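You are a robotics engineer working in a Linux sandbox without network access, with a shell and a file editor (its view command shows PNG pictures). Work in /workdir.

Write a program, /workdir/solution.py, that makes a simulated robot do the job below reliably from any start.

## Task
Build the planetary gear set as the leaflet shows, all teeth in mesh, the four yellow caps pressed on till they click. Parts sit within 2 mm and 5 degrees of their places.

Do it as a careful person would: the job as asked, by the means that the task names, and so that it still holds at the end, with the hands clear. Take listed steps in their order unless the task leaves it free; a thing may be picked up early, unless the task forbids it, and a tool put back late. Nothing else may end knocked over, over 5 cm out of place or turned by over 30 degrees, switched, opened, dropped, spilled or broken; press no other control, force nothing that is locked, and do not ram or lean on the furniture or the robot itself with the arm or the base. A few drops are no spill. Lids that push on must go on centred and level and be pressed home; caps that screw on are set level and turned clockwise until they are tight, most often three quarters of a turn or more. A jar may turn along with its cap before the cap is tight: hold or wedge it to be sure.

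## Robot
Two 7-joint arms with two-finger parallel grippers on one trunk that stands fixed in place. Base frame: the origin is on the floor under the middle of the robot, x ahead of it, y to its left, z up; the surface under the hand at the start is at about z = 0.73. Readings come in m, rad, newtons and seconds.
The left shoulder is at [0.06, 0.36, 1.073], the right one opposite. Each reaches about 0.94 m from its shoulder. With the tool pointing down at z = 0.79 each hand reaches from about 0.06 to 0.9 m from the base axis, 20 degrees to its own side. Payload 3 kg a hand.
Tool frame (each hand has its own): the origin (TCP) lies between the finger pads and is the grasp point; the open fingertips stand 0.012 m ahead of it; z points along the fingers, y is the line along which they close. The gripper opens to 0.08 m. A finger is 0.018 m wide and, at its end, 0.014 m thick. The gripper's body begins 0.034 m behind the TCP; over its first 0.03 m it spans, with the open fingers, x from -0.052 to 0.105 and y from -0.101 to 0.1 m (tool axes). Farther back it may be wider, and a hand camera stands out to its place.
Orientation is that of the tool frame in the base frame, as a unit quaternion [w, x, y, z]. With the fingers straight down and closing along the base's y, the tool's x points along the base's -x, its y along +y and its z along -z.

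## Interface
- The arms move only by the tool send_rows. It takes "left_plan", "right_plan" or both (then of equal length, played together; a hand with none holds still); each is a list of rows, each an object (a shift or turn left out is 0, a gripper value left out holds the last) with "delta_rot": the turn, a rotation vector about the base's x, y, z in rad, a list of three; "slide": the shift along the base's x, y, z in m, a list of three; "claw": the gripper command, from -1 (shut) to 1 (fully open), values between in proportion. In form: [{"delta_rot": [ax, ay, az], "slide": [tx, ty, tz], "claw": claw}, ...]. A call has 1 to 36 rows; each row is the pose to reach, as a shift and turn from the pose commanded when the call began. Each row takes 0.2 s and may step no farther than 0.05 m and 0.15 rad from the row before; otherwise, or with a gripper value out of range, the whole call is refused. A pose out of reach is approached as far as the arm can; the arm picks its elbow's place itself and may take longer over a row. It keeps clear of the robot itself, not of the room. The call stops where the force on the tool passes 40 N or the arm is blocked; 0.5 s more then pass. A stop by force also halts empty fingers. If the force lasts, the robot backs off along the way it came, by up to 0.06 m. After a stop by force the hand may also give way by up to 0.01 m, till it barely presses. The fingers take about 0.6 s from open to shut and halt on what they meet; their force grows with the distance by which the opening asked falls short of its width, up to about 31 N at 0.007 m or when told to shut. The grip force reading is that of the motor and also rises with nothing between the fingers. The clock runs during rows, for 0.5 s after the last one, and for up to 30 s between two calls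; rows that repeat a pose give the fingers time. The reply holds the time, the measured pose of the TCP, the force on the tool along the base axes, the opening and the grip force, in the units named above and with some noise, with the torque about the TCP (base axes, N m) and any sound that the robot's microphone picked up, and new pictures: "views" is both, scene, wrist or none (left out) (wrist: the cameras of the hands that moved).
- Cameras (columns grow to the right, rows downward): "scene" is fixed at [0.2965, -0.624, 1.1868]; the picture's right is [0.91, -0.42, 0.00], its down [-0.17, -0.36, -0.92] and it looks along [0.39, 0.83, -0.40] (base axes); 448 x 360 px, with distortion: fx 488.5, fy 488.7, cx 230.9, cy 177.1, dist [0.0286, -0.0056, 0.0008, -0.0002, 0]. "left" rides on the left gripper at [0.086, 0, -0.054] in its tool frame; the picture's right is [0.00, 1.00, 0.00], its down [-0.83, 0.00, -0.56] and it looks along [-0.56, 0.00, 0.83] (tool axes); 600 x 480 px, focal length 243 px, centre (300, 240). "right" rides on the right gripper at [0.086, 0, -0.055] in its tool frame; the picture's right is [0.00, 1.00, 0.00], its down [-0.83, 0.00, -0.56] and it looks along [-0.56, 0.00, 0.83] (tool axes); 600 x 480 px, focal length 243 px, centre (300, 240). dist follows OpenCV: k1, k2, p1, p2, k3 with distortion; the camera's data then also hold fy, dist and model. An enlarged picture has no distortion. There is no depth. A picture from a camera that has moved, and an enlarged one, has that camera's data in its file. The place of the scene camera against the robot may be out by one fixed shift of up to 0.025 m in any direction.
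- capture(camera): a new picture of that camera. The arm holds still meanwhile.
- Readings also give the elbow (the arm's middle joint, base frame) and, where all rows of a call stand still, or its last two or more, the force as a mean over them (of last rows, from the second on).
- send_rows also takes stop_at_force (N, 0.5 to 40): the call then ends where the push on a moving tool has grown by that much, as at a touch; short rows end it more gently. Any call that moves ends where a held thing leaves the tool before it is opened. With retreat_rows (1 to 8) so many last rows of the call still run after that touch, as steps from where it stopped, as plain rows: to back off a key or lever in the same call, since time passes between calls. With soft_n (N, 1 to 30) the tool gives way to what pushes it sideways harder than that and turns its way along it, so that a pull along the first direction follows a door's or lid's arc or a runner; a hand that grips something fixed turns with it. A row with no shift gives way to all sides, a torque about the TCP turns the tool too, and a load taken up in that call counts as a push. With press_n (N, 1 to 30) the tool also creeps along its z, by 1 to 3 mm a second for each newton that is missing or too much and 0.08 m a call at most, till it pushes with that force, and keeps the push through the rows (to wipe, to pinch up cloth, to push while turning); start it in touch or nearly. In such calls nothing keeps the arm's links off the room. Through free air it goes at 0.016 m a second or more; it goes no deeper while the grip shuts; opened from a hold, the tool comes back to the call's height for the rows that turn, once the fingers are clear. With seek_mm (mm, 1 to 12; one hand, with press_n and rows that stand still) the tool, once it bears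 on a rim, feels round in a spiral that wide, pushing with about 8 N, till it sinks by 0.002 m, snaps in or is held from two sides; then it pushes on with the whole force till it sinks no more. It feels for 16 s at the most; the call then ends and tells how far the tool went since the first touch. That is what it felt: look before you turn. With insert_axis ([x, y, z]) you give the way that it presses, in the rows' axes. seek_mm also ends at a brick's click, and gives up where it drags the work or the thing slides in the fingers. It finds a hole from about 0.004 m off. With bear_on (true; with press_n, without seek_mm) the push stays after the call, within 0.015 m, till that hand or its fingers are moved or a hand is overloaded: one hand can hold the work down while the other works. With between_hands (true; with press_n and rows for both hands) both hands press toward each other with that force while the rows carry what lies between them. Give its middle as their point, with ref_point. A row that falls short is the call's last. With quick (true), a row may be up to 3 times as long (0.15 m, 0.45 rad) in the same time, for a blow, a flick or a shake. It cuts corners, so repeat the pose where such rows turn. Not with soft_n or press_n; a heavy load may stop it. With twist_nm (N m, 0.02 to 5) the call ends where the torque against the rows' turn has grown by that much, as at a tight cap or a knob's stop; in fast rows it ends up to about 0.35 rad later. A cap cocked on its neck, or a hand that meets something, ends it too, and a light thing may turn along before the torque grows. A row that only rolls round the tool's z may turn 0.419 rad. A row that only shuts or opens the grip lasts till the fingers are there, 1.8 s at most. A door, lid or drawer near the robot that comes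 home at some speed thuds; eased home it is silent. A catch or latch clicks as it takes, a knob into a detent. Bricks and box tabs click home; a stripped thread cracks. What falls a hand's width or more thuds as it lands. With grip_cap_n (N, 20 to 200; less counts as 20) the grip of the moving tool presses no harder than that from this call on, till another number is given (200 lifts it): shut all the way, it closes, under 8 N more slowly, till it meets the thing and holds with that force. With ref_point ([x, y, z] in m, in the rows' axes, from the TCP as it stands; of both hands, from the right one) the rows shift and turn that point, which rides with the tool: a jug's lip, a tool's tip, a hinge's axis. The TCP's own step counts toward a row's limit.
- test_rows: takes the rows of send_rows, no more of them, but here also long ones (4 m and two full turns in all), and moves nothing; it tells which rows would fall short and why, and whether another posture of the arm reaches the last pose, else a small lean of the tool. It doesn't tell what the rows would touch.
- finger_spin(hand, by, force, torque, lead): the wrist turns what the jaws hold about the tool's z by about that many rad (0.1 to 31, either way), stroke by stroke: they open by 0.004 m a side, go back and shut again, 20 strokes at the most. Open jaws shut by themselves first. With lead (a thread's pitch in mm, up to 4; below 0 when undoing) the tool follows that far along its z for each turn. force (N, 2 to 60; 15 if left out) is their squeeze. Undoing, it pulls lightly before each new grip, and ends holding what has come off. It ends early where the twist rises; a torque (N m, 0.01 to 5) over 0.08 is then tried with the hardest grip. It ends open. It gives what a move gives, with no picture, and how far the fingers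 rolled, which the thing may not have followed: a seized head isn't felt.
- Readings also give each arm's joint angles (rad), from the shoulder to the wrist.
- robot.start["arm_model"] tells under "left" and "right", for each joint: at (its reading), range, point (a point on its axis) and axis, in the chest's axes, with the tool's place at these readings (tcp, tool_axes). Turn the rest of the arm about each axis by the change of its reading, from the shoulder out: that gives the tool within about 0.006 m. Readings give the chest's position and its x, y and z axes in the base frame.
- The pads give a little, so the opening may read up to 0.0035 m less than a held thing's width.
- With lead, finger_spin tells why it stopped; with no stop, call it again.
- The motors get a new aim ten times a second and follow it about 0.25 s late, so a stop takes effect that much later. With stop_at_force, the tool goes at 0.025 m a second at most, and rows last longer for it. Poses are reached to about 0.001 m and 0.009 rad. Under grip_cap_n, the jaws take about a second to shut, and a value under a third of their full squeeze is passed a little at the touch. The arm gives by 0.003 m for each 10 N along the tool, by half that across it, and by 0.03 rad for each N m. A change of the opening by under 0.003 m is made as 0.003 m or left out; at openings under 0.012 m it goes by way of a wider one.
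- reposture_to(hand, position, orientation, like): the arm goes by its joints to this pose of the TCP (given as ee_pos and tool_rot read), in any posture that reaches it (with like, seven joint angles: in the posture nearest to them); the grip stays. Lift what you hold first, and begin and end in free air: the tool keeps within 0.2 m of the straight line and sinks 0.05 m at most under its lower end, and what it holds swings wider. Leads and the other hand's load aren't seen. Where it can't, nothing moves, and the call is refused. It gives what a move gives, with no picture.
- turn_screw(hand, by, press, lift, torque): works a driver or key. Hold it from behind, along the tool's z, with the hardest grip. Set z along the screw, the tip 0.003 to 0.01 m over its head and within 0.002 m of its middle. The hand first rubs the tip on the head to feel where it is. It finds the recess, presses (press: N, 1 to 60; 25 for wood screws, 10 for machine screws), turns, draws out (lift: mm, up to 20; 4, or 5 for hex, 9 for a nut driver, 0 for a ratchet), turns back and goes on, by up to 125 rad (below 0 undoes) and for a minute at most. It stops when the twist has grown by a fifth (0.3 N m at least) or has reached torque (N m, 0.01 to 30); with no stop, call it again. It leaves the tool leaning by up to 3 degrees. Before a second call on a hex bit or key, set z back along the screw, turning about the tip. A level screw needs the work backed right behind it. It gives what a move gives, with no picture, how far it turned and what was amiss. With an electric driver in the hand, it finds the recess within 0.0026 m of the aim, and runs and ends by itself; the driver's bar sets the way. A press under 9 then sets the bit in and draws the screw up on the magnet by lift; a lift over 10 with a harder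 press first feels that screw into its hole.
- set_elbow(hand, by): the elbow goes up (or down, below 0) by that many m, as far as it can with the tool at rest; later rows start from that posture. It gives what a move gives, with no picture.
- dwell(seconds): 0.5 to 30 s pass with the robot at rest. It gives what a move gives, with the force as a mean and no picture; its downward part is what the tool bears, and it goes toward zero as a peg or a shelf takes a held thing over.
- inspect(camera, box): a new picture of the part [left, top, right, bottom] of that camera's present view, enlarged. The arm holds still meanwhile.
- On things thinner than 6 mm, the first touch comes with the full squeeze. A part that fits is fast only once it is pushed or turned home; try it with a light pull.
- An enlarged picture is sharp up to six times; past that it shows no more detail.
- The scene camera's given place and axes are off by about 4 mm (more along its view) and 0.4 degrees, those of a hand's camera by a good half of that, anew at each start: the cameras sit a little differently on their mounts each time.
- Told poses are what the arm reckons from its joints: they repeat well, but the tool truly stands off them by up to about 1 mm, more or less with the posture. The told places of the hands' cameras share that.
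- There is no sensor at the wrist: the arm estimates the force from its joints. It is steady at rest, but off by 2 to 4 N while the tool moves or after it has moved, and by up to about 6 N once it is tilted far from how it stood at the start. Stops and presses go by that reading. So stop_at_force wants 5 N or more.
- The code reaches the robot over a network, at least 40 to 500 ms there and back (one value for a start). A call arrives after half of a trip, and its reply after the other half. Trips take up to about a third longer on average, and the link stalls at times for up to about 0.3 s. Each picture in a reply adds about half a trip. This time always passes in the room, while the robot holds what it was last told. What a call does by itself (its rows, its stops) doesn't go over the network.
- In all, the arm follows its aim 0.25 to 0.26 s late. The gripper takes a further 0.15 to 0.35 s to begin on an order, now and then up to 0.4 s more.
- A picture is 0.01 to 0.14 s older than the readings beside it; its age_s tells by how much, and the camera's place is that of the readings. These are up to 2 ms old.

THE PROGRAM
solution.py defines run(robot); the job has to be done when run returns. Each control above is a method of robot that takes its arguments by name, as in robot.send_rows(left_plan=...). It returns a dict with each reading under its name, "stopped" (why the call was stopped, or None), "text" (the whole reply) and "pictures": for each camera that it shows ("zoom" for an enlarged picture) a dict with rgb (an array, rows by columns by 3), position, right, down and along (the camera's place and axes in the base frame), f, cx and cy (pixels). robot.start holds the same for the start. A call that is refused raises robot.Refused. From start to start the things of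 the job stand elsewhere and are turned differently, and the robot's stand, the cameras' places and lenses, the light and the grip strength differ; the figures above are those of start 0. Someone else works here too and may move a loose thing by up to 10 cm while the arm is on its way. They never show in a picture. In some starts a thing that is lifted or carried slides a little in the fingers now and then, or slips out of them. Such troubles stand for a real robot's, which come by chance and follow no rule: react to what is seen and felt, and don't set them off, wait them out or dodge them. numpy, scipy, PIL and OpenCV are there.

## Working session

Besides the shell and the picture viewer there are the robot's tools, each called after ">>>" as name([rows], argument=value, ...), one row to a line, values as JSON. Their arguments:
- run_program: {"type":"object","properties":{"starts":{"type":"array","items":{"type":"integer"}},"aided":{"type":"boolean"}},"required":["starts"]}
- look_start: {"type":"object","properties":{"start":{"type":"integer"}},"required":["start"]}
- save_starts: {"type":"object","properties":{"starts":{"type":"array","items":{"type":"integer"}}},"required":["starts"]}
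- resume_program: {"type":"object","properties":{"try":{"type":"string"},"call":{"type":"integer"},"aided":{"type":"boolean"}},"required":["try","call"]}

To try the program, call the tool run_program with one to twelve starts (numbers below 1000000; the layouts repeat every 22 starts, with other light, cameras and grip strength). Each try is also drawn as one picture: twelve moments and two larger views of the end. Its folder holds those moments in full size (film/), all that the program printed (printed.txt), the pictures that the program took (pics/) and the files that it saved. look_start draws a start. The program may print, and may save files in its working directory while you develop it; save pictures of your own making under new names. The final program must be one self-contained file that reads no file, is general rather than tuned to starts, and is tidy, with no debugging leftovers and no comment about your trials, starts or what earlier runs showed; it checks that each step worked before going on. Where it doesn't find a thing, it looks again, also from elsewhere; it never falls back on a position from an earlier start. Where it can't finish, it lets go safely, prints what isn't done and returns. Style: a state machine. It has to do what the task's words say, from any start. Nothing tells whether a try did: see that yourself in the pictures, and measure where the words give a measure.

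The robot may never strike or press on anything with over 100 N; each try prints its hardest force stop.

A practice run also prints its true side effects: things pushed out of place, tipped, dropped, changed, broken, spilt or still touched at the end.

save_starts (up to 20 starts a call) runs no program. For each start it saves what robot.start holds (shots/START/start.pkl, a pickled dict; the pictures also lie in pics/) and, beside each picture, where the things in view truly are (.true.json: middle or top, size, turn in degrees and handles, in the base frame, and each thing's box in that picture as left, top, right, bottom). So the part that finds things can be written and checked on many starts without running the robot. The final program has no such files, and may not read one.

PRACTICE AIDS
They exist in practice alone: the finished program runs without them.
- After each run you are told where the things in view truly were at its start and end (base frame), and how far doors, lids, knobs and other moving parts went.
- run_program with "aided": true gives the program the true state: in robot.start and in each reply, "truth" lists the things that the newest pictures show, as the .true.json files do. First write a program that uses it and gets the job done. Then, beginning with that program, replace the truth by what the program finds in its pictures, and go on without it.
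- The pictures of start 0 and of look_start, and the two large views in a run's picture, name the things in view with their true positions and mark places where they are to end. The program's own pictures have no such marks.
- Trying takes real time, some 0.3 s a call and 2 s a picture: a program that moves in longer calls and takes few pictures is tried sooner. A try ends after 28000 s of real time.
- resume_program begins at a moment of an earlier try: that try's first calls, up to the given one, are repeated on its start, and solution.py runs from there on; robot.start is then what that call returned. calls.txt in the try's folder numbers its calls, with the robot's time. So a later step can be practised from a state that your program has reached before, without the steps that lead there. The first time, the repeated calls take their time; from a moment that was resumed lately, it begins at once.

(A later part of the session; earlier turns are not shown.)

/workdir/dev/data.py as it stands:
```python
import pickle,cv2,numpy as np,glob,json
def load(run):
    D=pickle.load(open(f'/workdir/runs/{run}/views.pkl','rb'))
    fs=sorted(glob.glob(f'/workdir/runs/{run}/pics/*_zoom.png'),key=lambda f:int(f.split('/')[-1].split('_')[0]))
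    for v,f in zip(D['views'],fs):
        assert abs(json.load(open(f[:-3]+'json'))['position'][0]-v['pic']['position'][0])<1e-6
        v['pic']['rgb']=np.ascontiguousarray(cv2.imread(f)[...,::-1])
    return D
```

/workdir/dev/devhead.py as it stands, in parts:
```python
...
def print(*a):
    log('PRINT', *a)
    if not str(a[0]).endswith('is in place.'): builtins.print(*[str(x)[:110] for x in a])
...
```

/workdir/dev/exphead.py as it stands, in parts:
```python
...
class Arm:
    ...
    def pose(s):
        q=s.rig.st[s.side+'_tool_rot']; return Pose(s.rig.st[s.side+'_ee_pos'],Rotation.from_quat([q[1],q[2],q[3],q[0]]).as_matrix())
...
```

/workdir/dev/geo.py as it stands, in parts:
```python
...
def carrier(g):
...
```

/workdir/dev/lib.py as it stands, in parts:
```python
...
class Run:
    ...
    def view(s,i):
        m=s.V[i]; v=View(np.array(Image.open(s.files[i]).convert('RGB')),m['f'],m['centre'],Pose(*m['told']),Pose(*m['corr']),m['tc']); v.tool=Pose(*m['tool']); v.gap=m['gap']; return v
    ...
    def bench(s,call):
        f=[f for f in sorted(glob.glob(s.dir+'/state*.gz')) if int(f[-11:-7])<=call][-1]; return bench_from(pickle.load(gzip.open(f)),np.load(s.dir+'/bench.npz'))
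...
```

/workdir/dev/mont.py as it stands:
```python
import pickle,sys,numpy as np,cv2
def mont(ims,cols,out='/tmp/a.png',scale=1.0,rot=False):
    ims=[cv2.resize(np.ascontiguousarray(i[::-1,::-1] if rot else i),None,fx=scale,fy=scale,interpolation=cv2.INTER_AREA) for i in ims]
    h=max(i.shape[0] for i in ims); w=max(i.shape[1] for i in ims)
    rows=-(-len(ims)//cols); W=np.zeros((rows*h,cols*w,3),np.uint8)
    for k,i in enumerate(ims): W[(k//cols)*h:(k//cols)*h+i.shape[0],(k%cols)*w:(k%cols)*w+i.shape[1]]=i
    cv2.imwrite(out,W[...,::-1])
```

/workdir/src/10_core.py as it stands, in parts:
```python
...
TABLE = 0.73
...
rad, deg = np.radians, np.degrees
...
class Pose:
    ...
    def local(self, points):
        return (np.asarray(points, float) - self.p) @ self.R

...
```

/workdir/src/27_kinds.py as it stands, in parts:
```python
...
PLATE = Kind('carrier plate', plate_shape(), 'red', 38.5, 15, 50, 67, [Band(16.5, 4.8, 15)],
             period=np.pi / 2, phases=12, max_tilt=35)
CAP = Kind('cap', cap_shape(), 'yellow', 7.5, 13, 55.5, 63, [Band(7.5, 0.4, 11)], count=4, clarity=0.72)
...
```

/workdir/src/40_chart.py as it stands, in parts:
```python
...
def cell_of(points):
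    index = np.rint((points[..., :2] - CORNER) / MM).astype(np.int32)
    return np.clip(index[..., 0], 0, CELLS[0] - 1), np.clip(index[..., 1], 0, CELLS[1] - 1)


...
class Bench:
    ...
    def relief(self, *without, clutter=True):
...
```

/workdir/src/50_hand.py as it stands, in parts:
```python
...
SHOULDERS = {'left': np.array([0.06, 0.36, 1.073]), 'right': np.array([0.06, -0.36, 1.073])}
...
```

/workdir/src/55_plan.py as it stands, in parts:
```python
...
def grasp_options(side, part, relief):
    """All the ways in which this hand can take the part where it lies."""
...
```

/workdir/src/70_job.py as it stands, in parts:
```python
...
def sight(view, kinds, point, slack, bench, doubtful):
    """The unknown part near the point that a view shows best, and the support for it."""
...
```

```bash
cd /workdir; cat src/40_chart.py
```

```text
# ---------------------------------------------------------------- the bench seen from above

COLOURS = {   # log(red / green) and log(blue / green), less those of the table top, and their spreads
    'table': (0.0, 0.0, 0.04, 0.05), 'wood': (0.33, -0.26, 0.05, 0.08), 'brass': (0.42, -0.75, 0.08, 0.18),
    'yellow': (0.32, -1.3, 0.08, 0.3), 'copper': (0.65, -0.48, 0.15, 0.2), 'red': (1.15, -0.1, 0.25, 0.15),
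    'grey': (0.15, 0.06, 0.06, 0.1), 'blue': (-0.3, 0.4, 0.2, 0.15), 'other': (0.0, 0.0, 3.0, 3.0)}
LABEL = {name: index for index, name in enumerate(('unseen', *COLOURS, 'known'))}
CORNER, CELLS = np.array([0.1, -0.8]), (1050, 1750)   # all maps have rows along x and 1 mm cells


def cell_of(points):
    index = np.rint((points[..., :2] - CORNER) / MM).astype(np.int32)
    return np.clip(index[..., 0], 0, CELLS[0] - 1), np.clip(index[..., 1], 0, CELLS[1] - 1)


def place_of(row, column, z):
    return np.array([*(CORNER + np.array([row, column]) * MM), z])


def disc(radius):
    return cv2.getStructuringElement(cv2.MORPH_ELLIPSE, (2 * round(radius / MM) + 1,) * 2)


def opened(mask, width):
    """The mask without all that is narrower than the width."""
    kernel = np.ones((round(width / MM) // 2 * 2 + 1,) * 2, np.uint8)
    return cv2.morphologyEx(mask.astype(np.uint8), cv2.MORPH_OPEN, kernel) > 0


def borders(mask):
    return cv2.findContours(mask.astype(np.uint8), cv2.RETR_EXTERNAL, cv2.CHAIN_APPROX_SIMPLE)[0]


def chroma(rgb):
    light = np.log(cv2.GaussianBlur(rgb.astype(np.float32), (0, 0), 0.8) + 6)
    return light[..., ::2] - light[..., 1:2]


def table_chroma(views):
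    """The greenest of the colours that fill much of the pictures: what this camera makes of the table top."""
    pixels = np.concatenate([chroma(view.rgb)[::6, ::6].reshape(-1, 2) for view in views])
    modes = []
    for centre in pixels[::len(pixels) // 60]:
        for _ in range(4):
            near = np.abs(pixels - centre).max(axis=1) < 0.05
            centre = pixels[near].mean(axis=0)
        modes.append((near.mean(), centre))
    most = max(share for share, _ in modes)
    return min((centre for share, centre in modes if share > 0.3 * most), key=lambda centre: centre[0])


def colour_labels(view, known=()):
    """The colour of each pixel, with the known things (each given by points on it) blotted out."""
    model = np.array(list(COLOURS.values()), np.float32)
    if view.labels is None:
        apart = ((chroma(view.rgb) - view.table_chroma)[..., None, :] - model[:, :2]) / model[:, 2:]
        view.labels = 1 + np.argmin((apart ** 2).sum(axis=-1) + 2 * np.log(model[:, 2:].prod(axis=1)), axis=-1)
    labels = view.labels.astype(np.uint8)
    for points in known:
        points = points[view.camera.local(points)[:, 2] > 30 * MM]
        if len(points):
            hull = cv2.convexHull(view.project(points).astype(np.int32))
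            cv2.fillConvexPoly(labels, hull, LABEL['known'])
            cv2.polylines(labels, [hull], True, LABEL['known'], 2 + round(5 * MM * view.scale(points.mean(axis=0))))
    return labels


def from_above(view, image, z):
    """An image of the view's size, laid out on the map as if all of it lay at the height z."""
    K = np.array([[view.f, 0, view.centre[0]], [0, view.f, view.centre[1]], [0, 0, 1]])
    plane = np.column_stack([[0, MM, 0], [MM, 0, 0], place_of(0, 0, z) - view.camera.p])
    return cv2.warpPerspective(image, K @ view.camera.R.T @ plane, CELLS[::-1],
                               flags=cv2.INTER_NEAREST | cv2.WARP_INVERSE_MAP)


def chart(views, z, known=()):
    """The map of colours, each cell taken from the view that looks at it most closely and steeply."""
    labels, best = np.zeros(CELLS, np.uint8), np.zeros(CELLS, np.float32)
    for view in views:
        height, width = view.rgb.shape[:2]
        steepness = -view.rays(np.dstack(np.meshgrid(np.arange(width), np.arange(height))))[..., 2]
        worth = from_above(view, (view.f * steepness ** 3 / (view.camera.p[2] - z)).astype(np.float32), z)
        better = worth > best
        best[better] = worth[better]
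        labels[better] = from_above(view, colour_labels(view, known), z)[better]
    return labels


def carrier_guesses(views):
    """Rough poses of the carrier from the blue patches of its base's size, the nearest first."""
    blue = opened(chart(views, TABLE + 12 * MM) == LABEL['blue'], 7 * MM).astype(np.uint8)
    poses = []
    for border in borders(cv2.morphologyEx(blue, cv2.MORPH_CLOSE, disc(15 * MM))):
        (column, row), sides, angle = cv2.minAreaRect(border)
        if 60 < min(sides) and 110 < max(sides) < 220:
            poses.append(Pose(place_of(row, column, TABLE), turn(UP * -rad(angle))))
    return sorted(poses, key=lambda pose: pose.p[0])


def coloured_spots(view, kind, known, region):
    """Places in the region that have the colour and about the size of the kind, each with a score up to 1."""
    z = TABLE + 6 * MM + kind.height / 2
    labels = from_above(view, colour_labels(view, known), z)
    column, row, width, height = cv2.boundingRect(labels)
    window = np.s_[row:row + height, column:column + width]
    mask = ((labels == LABEL[kind.colour]) & region)[window].astype(np.float32)
    radius = 0.7 * kind.radius if kind is PLATE else kind.radius
    r = np.hypot(*np.meshgrid(*[span(-radius - 12 * MM, radius + 12 * MM, MM)] * 2))
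    body = (r < radius) & (r > (radius - 8 * MM if kind is RING else 0))
    rim = (r > radius + 5 * MM) & (r < radius + 12 * MM)
    score = cv2.filter2D(mask, -1, (body / body.sum() - rim / rim.sum()).astype(np.float32),
                         borderType=cv2.BORDER_CONSTANT)
    whole = cv2.erode((labels > 0).astype(np.uint8), np.ones((31, 31), np.uint8))[window] > 0
    peaks = whole & (score > 0.3) & (score == cv2.dilate(score, np.ones((21, 21), np.uint8)))
    return [(float(score[i, j]), place_of(row + i, column + j, z)) for i, j in np.argwhere(peaks)]


class Relief:
    """A map of heights that tells how far things stay clear and what is hidden."""

    def __init__(self, heights):
        self.heights = cv2.morphologyEx(heights, cv2.MORPH_CLOSE, np.ones((3, 3), np.uint8))
        self.widened = {0: self.heights}

    def over(self, points, margin=0):
        """Height of the points over all that lies within the margin of them; below 0, edges don't count."""
        if margin not in self.widened:
            self.widened[margin] = (cv2.dilate if margin > 0 else cv2.erode)(self.heights, disc(abs(margin)))
        return points[..., 2] - self.widened[margin][cell_of(points)]

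    def clearance(self, p, R, points, margin):
        """For each of many placements (origins p, axes R) of some points, the least height over the relief."""
        least = [self.over(p[i:i + 400, None] + points @ R[i:i + 400].transpose(0, 2, 1), margin).min(axis=1)
                 for i in range(0, len(p), 400)]
        return np.concatenate(least + [np.zeros(0)])

    def landing(self, eye, point, height):
        """Where the middle of a thing of this height is, if it rests on the relief and is seen toward the point."""
        ray = point + np.outer(span(-0.08, 0.01, MM), unit(point - eye))
        return ray[np.argmax(np.append(self.over(ray[:-1]) < height / 2, True))]

    def floors(self, point, radius):
        """The lowest and the highest level near a point on which a part may rest."""
        levels = -self.over(lattice(*[span(-radius, radius, 2 * MM)] * 2, [0]) + [*point[:2], 0])
        return np.minimum(np.percentile(levels, [2, 98]), TABLE + 63 * MM)

    def hides(self, points, view):
        ray = points + unit(view.camera.p - points) * span(2 * MM, 70 * MM, 2 * MM)[:, None, None]
        return (self.over(ray) < -1.5 * MM).any(axis=0)


class Bench:
    """All that is known of the bench: what is fixed on it, the carrier with its parts, and the loose parts."""

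    LEAFLET_SLOPE = 2.0
    CABLE_HEIGHT = 12 * MM

    def __init__(self):
        self.ground = np.full(CELLS, TABLE, np.float32)   # table, boards, leaflet and walls
        self.top = np.ones(CELLS, bool)                   # where the table top is
        self.bare = np.zeros(CELLS, bool)                 # where it was seen with nothing on it
        self.clutter = np.zeros(CELLS, bool)              # cables and whatever else is no known part
        self.carrier = None
        self.seats = []                                   # (kind, pin) of the parts that are in place
        self.loose = []
        self.posts = []                                   # where the thrust ring's stand is
        self.mesh = 0j                                    # its angle is the phase of the gears' teeth

    def seat(self, kind, pin, phase=None):
        """The pose of a part that is in place; a gear is turned so that it meshes with the others."""
        phase = np.angle(self.mesh) if phase is None else phase
        spin = {SUN: phase / 16, PLANET: (pin or 0) * np.pi / 2 - (np.pi + phase) / 14, RING: -phase / 44}.get(kind, 0)
        return self.carrier.pose @ Pose(seat_place(kind, pin), turn(UP * spin))

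    def note_teeth(self, view, hidden):
        """Adds what a picture shows of the seated gears' teeth to what is known of their phase."""
        phases = np.arange(16) * np.pi / 8
        reach = max(1.5, 0.3 * MM * view.scale(self.carrier.middle))
        for kind, pin in self.seats:
            if kind in (SUN, PLANET):
                scores = [evidence([Matches(view, kind.shape, self.seat(kind, pin, phase), reach, hidden)])
                          for phase in phases]
                self.mesh += np.clip(max(scores) - np.median(scores) - 2, 0, 8) * np.exp(1j * phases[np.argmax(scores)])

    def seated(self):
        return [Part(kind, self.seat(kind, pin)) for kind, pin in self.seats]

    def parts(self):
        return [self.carrier] * bool(self.carrier) + self.seated() + self.loose

    def outlines(self):
        return [part.outline for part in self.parts()]

    def next_seat(self):
        """The kind of part that the leaflet wants next, and its pin (None for the middle)."""
        pins = sorted(range(4), key=lambda pin: -self.seat(BUSH, pin).p[0])
        steps = [(kind, pin) for kind in LEAFLET_ORDER for pin in (pins if kind.count > 1 else [None])]
        return next((step for step in steps if step not in self.seats), (None, None))

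    def missing(self):
        """The kinds of which not all parts are known, the largest first."""
        kinds = [part.kind for part in self.parts()]
        return sorted((kind for kind in LEAFLET_ORDER if kinds.count(kind) < kind.count), key=lambda kind: -kind.size)

    def add_loose(self, part):
        """Notes a part, if one was found, and with the thrust ring the stand that it waits on."""
        if part is None:
            return
        self.loose.append(part)
        if part.kind is THRUST and not self.posts and abs(part.pose.p[2] - BOARD - THRUST_STAND) < 3 * MM:
            grid = lattice(span(-11, 11, 1), span(-11, 11, 1), [0]) * MM
            r = np.linalg.norm(grid, axis=1)
            self.posts = [part.pose.p + grid[r < 11 * MM], part.pose.p + grid[r < 5 * MM] + UP * THRUST.height]

    def map_fixtures(self, views):
        """Finds the boards, and takes all that is bulky and ends the table top for the slanted leaflet or a wall."""
        boards = np.zeros(CELLS, np.uint8)
        for border in borders(opened(chart(views, BOARD, self.outlines()) == LABEL['wood'], 15 * MM)):
            if cv2.contourArea(border) > 130 ** 2:
                cv2.fillConvexPoly(boards, np.rint(cv2.boxPoints(cv2.minAreaRect(border))).astype(np.int32), 1)
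        labels = chart(views, TABLE, self.outlines())
        bare = cv2.medianBlur((labels == LABEL['table']).astype(np.uint8), 5) > 0
        bulky = opened(~(bare | (labels == LABEL['known']) | (boards > 0)), 50 * MM)
        _, regions = cv2.connectedComponents((~bulky).astype(np.uint8))
        top = opened(regions == regions[cell_of(self.carrier.pose.p)], 50 * MM)
        behind = np.cumsum(~top & (np.cumsum(top, axis=0) > 0), axis=0) > 0
        rise = behind * (8 * MM + self.LEAFLET_SLOPE * MM * np.cumsum(behind, axis=0))
        self.top = top & ~behind
        self.bare = self.top & bare
        self.ground = (TABLE + np.where(top.any(axis=0), rise, 2.0)).astype(np.float32)
        self.ground[self.top & (boards > 0)] = BOARD

    def sides(self, margin):
        """The least and the greatest y that keep this far from the table's sides."""
        columns = CORNER[1] + MM * np.flatnonzero(self.top[cell_of(self.carrier.pose.p)[0]])
        return columns[0] + margin, columns[-1] - margin

    def map_clutter(self, views):
        labels = chart(views, TABLE + 4 * MM, self.outlines())
        strange = opened(~np.isin(labels, [LABEL[name] for name in ('table', 'wood', 'known')]), 5 * MM)
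        self.clutter = np.where(labels > 0, strange, self.clutter) & self.top

    def spots(self, views, kind):
        """Places where an unknown part of the kind may lie, the likeliest first."""
        region = cv2.erode(self.top.astype(np.uint8), np.ones((11, 11), np.uint8)) > 0
        known = [part.outline for part in self.parts() if part in self.loose or part.kind.colour == kind.colour]
        if kind.colour == 'grey':
            known.append(self.carrier.pose(CARRIER.surface[CARRIER.surface[:, 2] > 20 * MM][::10]))
        relief = self.relief(clutter=False)
        off_boards = cv2.distanceTransform((self.ground != np.float32(BOARD)).astype(np.uint8), cv2.DIST_L2, 5) * MM
        found = [(score - 2 * min(off_boards[cell_of(point)], 0.15), relief.landing(view.camera.p, point, kind.height))
                 for view in views for score, point in coloured_spots(view, kind, known, region)]
        points = []
        for _, point in sorted(found, key=lambda spot: -spot[0]):
            if all(np.linalg.norm((point - other)[:2]) > max(kind.radius, 14 * MM) for other in points):
                points.append(point)
        return points

    def relief(self, *without, clutter=True):
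        heights = self.ground.copy()
        if clutter:
            heights[self.clutter] += self.CABLE_HEIGHT
        points = [part.pose(part.kind.surface) for part in self.parts() if part not in without] + self.posts
        points = np.concatenate(points + [np.zeros((1, 3))]).astype(np.float32)
        np.maximum.at(heights, cell_of(points), points[:, 2])
        return Relief(heights)

    def free_spot(self):
        """A bare place in front of the carrier, where either hand can put a part down."""
        bare = self.bare & ~self.clutter & (self.relief().heights < TABLE + MM)
        room = cv2.distanceTransform(bare.astype(np.uint8), cv2.DIST_L2, 5)[::5, ::5] * MM
        places = CORNER + np.dstack(np.indices(room.shape)) * 5 * MM
        away = np.linalg.norm(places - [0.45, self.carrier.pose.p[1] / 2], axis=2)
        return np.append(places.reshape(-1, 2)[np.argmax(np.minimum(room, 0.1) - 0.2 * away)], TABLE)
```

```bash
cd /workdir; cat dev/lib.py; for s in 8 3 9; do echo "--- $s"; tail -12 runs/016_start$s/log.txt | cut -c1-200; ls runs/016_start$s | grep state | tail -3; done
```

```text
import os; os.environ['OPENBLAS_NUM_THREADS']='1'; os.environ['OMP_NUM_THREADS']='1'
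import sys,pickle,glob,time
sys.path.insert(0,'/workdir/dev')
for _f in sorted(glob.glob('/workdir/src/[0-8]*.py')): exec(compile(open(_f).read(),_f,'exec'))
cv2.setNumThreads(1)
def log(*a): print(*a)
from mont import mont
from data import load
np.set_printoptions(precision=2,suppress=True,linewidth=200)
def mkview(pic,corr=Pose()):
    M=np.array([pic['right'],pic['down'],pic['along']]).T; u,_,vt=np.linalg.svd(M)
    return View(pic['rgb'],pic['f'],(pic['cx']-.5,pic['cy']-.5),Pose(pic['position'],u@vt),corr)
def overlay(v,shape,pose,hidden=None,fine=True,z=1):
    m=Matches(v,shape,pose,1.5,hidden,fine); im=cv2.resize(v.rgb,None,fx=z,fy=z,interpolation=cv2.INTER_CUBIC)
    for p,w in zip(m.pixels,m.weight):
        cv2.circle(im,tuple(np.round(((p+.5)*z-.5)*8).astype(int)),8,(0,255,0) if w>0.25 else (255,0,255),-1,cv2.LINE_AA,3)
    return im
KN=dict(thrust=THRUST,sun=SUN,bush=BUSH,planet=PLANET,ring=RING,plate=PLATE,cap=CAP,bearing=BEARING,carrier=CARRIER)
TN={'thrust ring':THRUST,'sun gear':SUN,'flanged bush':BUSH,'planet gear':PLANET,'ring gear':RING,'carrier plate':PLATE,'retaining cap':CAP,'pilot bearing':BEARING,'planet carrier':CARRIER}
KINDS=LEAFLET_ORDER
RUNS=[r.split('/')[-1] for r in sorted(glob.glob('/workdir/runs/00[56]*'))]

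import gzip,json
from PIL import Image
class Run:
    def __init__(s,name):
        s.dir='/workdir/runs/'+name; s.V=pickle.load(open(s.dir+'/views.pkl','rb')); s.files=sorted(glob.glob(s.dir+'/pics/*_zoom.png'),key=lambda f:int(f.split('/')[-1].split('_')[0]))
    def view(s,i):
        m=s.V[i]; v=View(np.array(Image.open(s.files[i]).convert('RGB')),m['f'],m['centre'],Pose(*m['told']),Pose(*m['corr']),m['tc']); v.tool=Pose(*m['tool']); v.gap=m['gap']; return v
    def hidden(s,i,*things): return hidden_by(*things)
    def drawn(s,i,which=None):
        im=s.view(i).rgb.copy()
        for k,f in enumerate(s.V[i]['fits']):
            if which is None or k in which:
                for p,w in zip(f['pixels'],f['weight']): cv2.circle(im,tuple(np.round(p*8).astype(int)),8,(0,255,0) if w>0.25 else (255,0,255),-1,cv2.LINE_AA,3)
        return im
    def fit(s,i,name):
        return [Pose(*f['pose']) for f in s.V[i]['fits'] if f['kind'].startswith(name)][-1]
    def bench(s,call):
        f=[f for f in sorted(glob.glob(s.dir+'/state*.gz')) if int(f[-11:-7])<=call][-1]; return bench_from(pickle.load(gzip.open(f)),np.load(s.dir+'/bench.npz'))
BYNAME={k.name:k for k in LEAFLET_ORDER}
def bench_from(S,Z):
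    B=Bench(); B.ground,B.top,B.bare=Z['ground'],Z['top'],Z['bare']; B.carrier=Part(CARRIER,Pose(*S['carrier'])); B.seats=[(BYNAME[k],p) for k,p in S['seats']]
    B.loose=[Part(BYNAME[k],Pose(*p)) for k,p in S['loose']]; B.posts=S['posts']; B.mesh=S.get('mesh',0j); B.clutter=np.unpackbits(S['clutter'])[:CELLS[0]*CELLS[1]].reshape(CELLS)>0; return B
--- 8
   above seat 2.3 [ 0.03 -2.22  2.3 ]
 #549 r t755 p [641.2 105.9 801.2] e [-0.3 -2.   9.4] 0.5 F [-8.1, -9.9, 17.8] gap 13.8/42N el 34/-196 j 0.5,1.0,0.2 stop_at_force  ['heard: snap']
 #550 r t757 p [641.2 105.9 801.2] e [0. 0. 0.] 0.2 F [0.1, 0.8, 0.7] gap 19.8/0N el 35/-197 j 0.5,1.0,0.2   
 #551 r t759 p [641.3 107.9 840.9] e [ 0.1  2.  -9.8] 0.6 F [0.4, 0.8, -0.5] gap 19.8/0N el 35/-202 j 0.5,0.9,0.3   
== check cap 2 call 551 t 758.9 rt 1178
   v148 carrier q 0.49 n 682 at [655.5  84.4 769.7] tilt 0.0 carrier moved [-0.06 -0.03 -0.36] -0.12
   v148 cap q 0.67 n 50 at [640.2 108.8 793.2] tilt 0.5 seat off [ 0.59 -1.13  1.43] height -0.04
PRINT The cap is in place.
== choose cap 2 call 552 t 758.9 rt 1180
PRINT Not finished: no hand can take the cap. Not in place: 1 x cap, 1 x pilot bearing.
 #553 r t762 p [641.  108.2 891.4] e [-0.5 -1.5  1. ] 0.1 F [-0.6, 0.3, -0.2] gap 19.8/0N el 36/-209 j 0.5,0.8,0.3   
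 #554 r t766 p [ 379.7 -360.5 1029.8] e [-0.3 -0.5 -0.2] 0.4 F [0.4, 0.9, 0.4] gap 19.8/0N el -1/-358 j -0.0,-0.7,0.0   
state0507.pkl.gz
state0530.pkl.gz
state0552.pkl.gz
--- 3
 #617 l t1012 p [572.8 155.4 876.8] e [0.4 0.2 0.7] 0.0 F [-0.4, 2.3, -1.2] gap 0.0/26N el -38/263 j 0.7,0.3,-0.4   
== locate pilot bearing None call 617 t 1011.8 rt 1452
 #619 l t1014 p [624.9 161.3 873.8] e [-0.3  0.2 -0.9] 0.2 F [-1.0, 2.6, -0.8] gap 0.0/24N el -43/251 j 0.7,0.5,-0.4   
   examine [572.86 153.51 735.  ] pilot bearing [(0.41, 77, np.float64(-35.6)), (0.44, 80, np.float64(-13.8)), (0.61, 95, np.float64(3.5)), (0.63, 85, np.float64(4.5)), (0.61, 85, np.float64(5.1))]
   v167 pilot bearing q 0.63 n 131 at [563.3 157.3 792.1] tilt 84.8 examine hover 4.5 support 0.92
 #622 l t1018 p [562.5 157.6 845.3] e [ 0.5 -0.3  0.7] 0.3 F [-0.2, 1.2, -0.8] gap 0.0/25N el -29/263 j 0.6,0.4,-0.2   
   examine [572.86 153.51 735.  ] pilot bearing [(0.39, 8, np.float64(-45.9)), (0.5, 59, np.float64(-20.4)), (0.47, 92, np.float64(-21.6)), (0.7, 87, np.float64(2.3)), (0.71, 87, np.float64(1.4)), (0.
   v168 pilot bearing q 0.71 n 236 at [562.6 158.4 791.2] tilt 86.9 examine hover 1.4 support 1.04
== choose pilot bearing None call 623 t 1018.3 rt 1464
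PRINT Not finished: no hand can take the pilot bearing. Not in place: 1 x pilot bearing.
 #624 l t1024 p [562.3 158.1 894.8] e [-0.1  0.6 -0.3] 0.1 F [-1.3, 1.5, -0.7] gap 0.0/26N el -21/282 j 0.7,0.3,-0.3   
 #625 l t1027 p [ 380.3  359.8 1030.5] e [ 0.3 -0.2  0.5] 0.3 F [0.5, 1.6, -0.6] gap 0.0/25N el 85/445 j 0.4,-0.7,-0.4   
state0603.pkl.gz
state0617.pkl.gz
state0623.pkl.gz
--- 9
 #500 l t753 p [739.2 145.8 801.3] e [-0.3  0.4  0.5] 0.0 F [-0.2, -1.7, -0.1] gap 40.1/0N el 28/310 j 0.1,0.9,0.2   
== locate carrier plate None call 500 t 753.2 rt 1100
 #502 l t755 p [781.9 122.7 855.3] e [-0.9 -0.2 -1.1] 0.3 F [-0.4, -0.5, -0.6] gap 40.1/0N el 9/274 j 0.3,0.9,0.1   
   examine [734.76 139.27 750.07] carrier plate [(0.39, 6, np.float64(-18.5)), (0.46, 3, np.float64(-3.3)), (0.46, 3, np.float64(-3.3)), (0.51, 9, np.float64(0.6))]
   v134 carrier plate q 0.51 n 407 at [735.1 139.7 749.9] tilt 9.3 examine hover 0.6 support 0.85
 #505 l t764 p [724.7 132.  844.3] e [1.  1.8 0.1] 0.3 F [0.1, -0.6, -0.7] gap 40.1/0N el 66/334 j -0.0,0.8,0.5   
   examine [734.76 139.27 750.07] carrier plate [(0.47, 18, np.float64(-15.6)), (0.5, 11, np.float64(-1.5)), (0.56, 10, np.float64(-0.0)), (0.55, 10, np.float64(-0.0)), (0.55, 10, np.float64(0.0))]
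   v135 carrier plate q 0.56 n 406 at [734.5 139.5 749.5] tilt 9.6 examine hover -0.0 support 0.93
== choose carrier plate None call 506 t 763.7 rt 1119
PRINT Not finished: the carrier plate could not be put in its place. Not in place: 1 x carrier plate, 4 x cap, 1 x pilot bearing.
 #507 l t769 p [723.7 131.5 894.6] e [ 0.4 -0.3  0.8] 0.1 F [0.9, -1.5, -0.6] gap 40.1/0N el 65/337 j -0.1,0.7,0.5   
 #508 l t774 p [ 380.4  360.5 1029.1] e [ 0.4  0.5 -0.9] 0.4 F [0.5, -0.8, -0.2] gap 40.1/0N el -72/287 j -0.3,-0.7,0.3   
state0491.pkl.gz
state0500.pkl.gz
state0506.pkl.gz
```

```bash
cd /workdir/dev; cat > t20.py <<'EOF'
from lib import *
r=Run('016_start8'); B=r.bench(552)
for p in B.loose:
    print(p.kind.name, B.carrier.pose.local(p.middle)*1e3, B.carrier.pose.R.T@p.pose.axis, p.middle, p.pose.axis)
p=[p for p in B.loose if p.kind is CAP][0]
for cl in (True,False):
    rel=B.relief(p,clutter=cl)
    for side in SHOULDERS: print(cl,side,len(grasp_options(side,p,rel)))
rel=B.relief(p,clutter=False)
c=cell_of(p.middle); print(((rel.heights[c[0]-30:c[0]+31:3,c[1]-30:c[1]+31:3]-TABLE)*1e3).round().astype(int))
EOF
python3 t20.py
```

```text
pilot bearing [-176.01  159.29   15.06] [-0.  0.  1.] [0.7  0.32 0.74] [0. 0. 1.]
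cap [84.5   5.24  7.47] [-0.86 -0.52 -0.03] [0.7  0.02 0.74] [-0.89  0.45 -0.03]
True left 0
True right 0
False left 0
False right 0
[[ 0  0  0  0  0  0  0  0 15 15 15 15 15 15 15 15 32 61 61 49 49]
 [ 0  0  0  0  0  0  0  0 15 15 15 15 15 15 15 15 15 32 61 49 49]
 [ 0  0  0  0  0  0  0  0  0 15 15 15 15 15 15 15 15 32 61 61 49]
 [ 0  0  0  0  0  0  0  0  0  0 15 15 15 15 15 15 15 32 32 61 61]
 [ 0  0  0  0  0  0  0  0  0  0 15 15 15 15 15 15 15 15 32 61 61]
 [ 0  0  0  0  0  0  0  0  0  0  0 15 15 15 15 15 15 15 15 32 61]
 [ 0  0  0  0  0  0  0  0  0  0  0 15 15 15 15 15 15 15 15 15 32]
 [ 0  0  0  0  0  0  0  0  0  0  0  0 15 15 15 15 15 15 15 15 15]
 [ 0  0  0  0  0  0  0  0  0  0  0  0  0 15 15 15 15 15 15 15 15]
 [ 0  0  0  0  0  0  0  0  0  0  0  0  0 15 15 15 15 15 15 15 15]
 [ 0  0  0  0  0  0  0  0  0  0  0  0  0  0 15 15 15 15 15 15 15]
 [ 0  0  0  0  0  0  0  0  0  0  0  0  0  0  0 15 15 15 15 15 15]
 [ 0  0  0  0  0  0  0  0  0  0  0  0  0  0  0 15 15 15 15 15 15]
 [ 0  0  0  0  0  0  0  0  0  0  0  0  0  0  0  0 15 15 15 15 15]
 [ 0  0  0  0  0  0  0  0  0  0  0  0  0  0  0  0  0 15 15 15 15]
 [ 0  0  0  0  0  0  0  0  0  0  0  0  0  0  0  0  0 15 15 15 15]
 [ 0  0  0  0  0  0  0  0  0  0  0  0  0  0  0  0  0  0 15 15 15]
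 [ 0  0  0  0  0  0  0  0  0  0  0  0  0  0  0  0  0  0 15 15 15]
 [ 0  0  0  0  0  0  0  0  0  0  0  0  0  0  0  0  0  0  0 15 15]
 [ 0  0  0  0  0  0  0  0  0  0  0  0  0  0  0  0  0  0  0  0 15]
 [ 0  0  0  0  0  0  0  0  0  0  0  0  0  0  0  0  0  0  0  0 15]]
```

```bash
cd /workdir; cp -r src backup/src_016; cd dev; cat > t21.py <<'EOF'
from lib import *
r=Run('016_start9')
B=r.bench(500)
for mt in (35,180):
    PLATE.max_tilt=rad(mt)
    for i in (134,135):
        t=time.time(); v=r.view(i)
        import builtins
        log=lambda *a: print(*a)
        p,s=sight(v,[PLATE],np.array([.73476,.13927,.75007]),0.024,B,[])
        print(mt,i,p.middle*1e3,deg(p.pose.tilt),s,time.time()-t)
EOF
python3 t21.py; grep -n "plate" ../runs/016_start9/log.txt | grep "examine hover" | cut -c1-150
```

```text
   examine [734.76 139.27 750.07] carrier plate [(0.39, 6, np.float64(-18.5)), (0.46, 3, np.float64(-3.3)), (0.46, 3, np.float64(-3.3)), (0.51, 9, np.float64(0.6))]
35 134 [735.07 139.69 749.88] 9.26871935411534 0.8453903958505103 2.0088400840759277
   examine [734.76 139.27 750.07] carrier plate [(0.47, 18, np.float64(-15.6)), (0.5, 11, np.float64(-1.5)), (0.56, 10, np.float64(-0.0)), (0.55, 10, np.float64(0.0))]
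35 135 [734.48 139.51 749.5 ] 9.633231170629893 0.9258134800165713 1.9865663051605225
   examine [734.76 139.27 750.07] carrier plate [(0.78, 170, np.float64(-0.2)), (0.78, 170, np.float64(-0.2)), (0.78, 170, np.float64(-0.2)), (0.46, 3, np.float64(-3.2))]
180 134 [733.57 138.95 739.98] 170.46004233107476 1.2941824821777408 9.43564772605896
   examine [734.76 139.27 750.07] carrier plate [(0.78, 170, np.float64(-0.5)), (0.78, 170, np.float64(-0.5)), (0.78, 170, np.float64(-0.5)), (0.78, 170, np.float64(-0.5))]
180 135 [733.1  138.84 739.84] 170.43756051405958 1.2992256237543776 9.197368621826172
41:   v22 carrier plate q 0.67 n 379 at [757.5 208.4 746.5] tilt 0.3 examine hover -0.1 support 1.12
582:   v116 carrier plate q 0.38 n 314 at [686.1  45.7 789.5] tilt 1.2 examine hover 1.4 support 0.64
585:   v117 carrier plate q 0.27 n 344 at [684.6  42.3 794.6] tilt 13.9 examine hover -0.3 support 0.46
590:   v119 carrier plate q 0.49 n 399 at [736.  140.1 753.7] tilt 28.1 examine hover -0.3 support 0.81
593:   v120 carrier plate q 0.57 n 379 at [735.8 140.7 754.5] tilt 28.3 examine hover -0.3 support 0.94
611:   v122 carrier plate q 0.54 n 416 at [734.9 139.8 750. ] tilt 9.0 examine hover 0.8 support 0.89
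614:   v123 carrier plate q 0.53 n 425 at [735.4 139.6 750.1] tilt 9.8 examine hover 0.8 support 0.89
631:   v125 carrier plate q 0.51 n 413 at [735.  139.8 750.1] tilt 9.6 examine hover 0.7 support 0.84
634:   v126 carrier plate q 0.52 n 406 at [734.4 139.8 749.7] tilt 9.6 examine hover 0.3 support 0.87
652:   v128 carrier plate q 0.50 n 413 at [735.4 139.6 750.2] tilt 9.4 examine hover 0.8 support 0.84
655:   v129 carrier plate q 0.52 n 407 at [734.7 139.5 749.7] tilt 9.6 examine hover 0.4 support 0.87
672:   v131 carrier plate q 0.53 n 425 at [735.  139.6 750.1] tilt 8.9 examine hover 1.0 support 0.88
675:   v132 carrier plate q 0.53 n 424 at [735.3 139.7 750.3] tilt 9.7 examine hover 1.0 support 0.88
692:   v134 carrier plate q 0.51 n 407 at [735.1 139.7 749.9] tilt 9.3 examine hover 0.6 support 0.85
695:   v135 carrier plate q 0.56 n 406 at [734.5 139.5 749.5] tilt 9.6 examine hover -0.0 support 0.93
```

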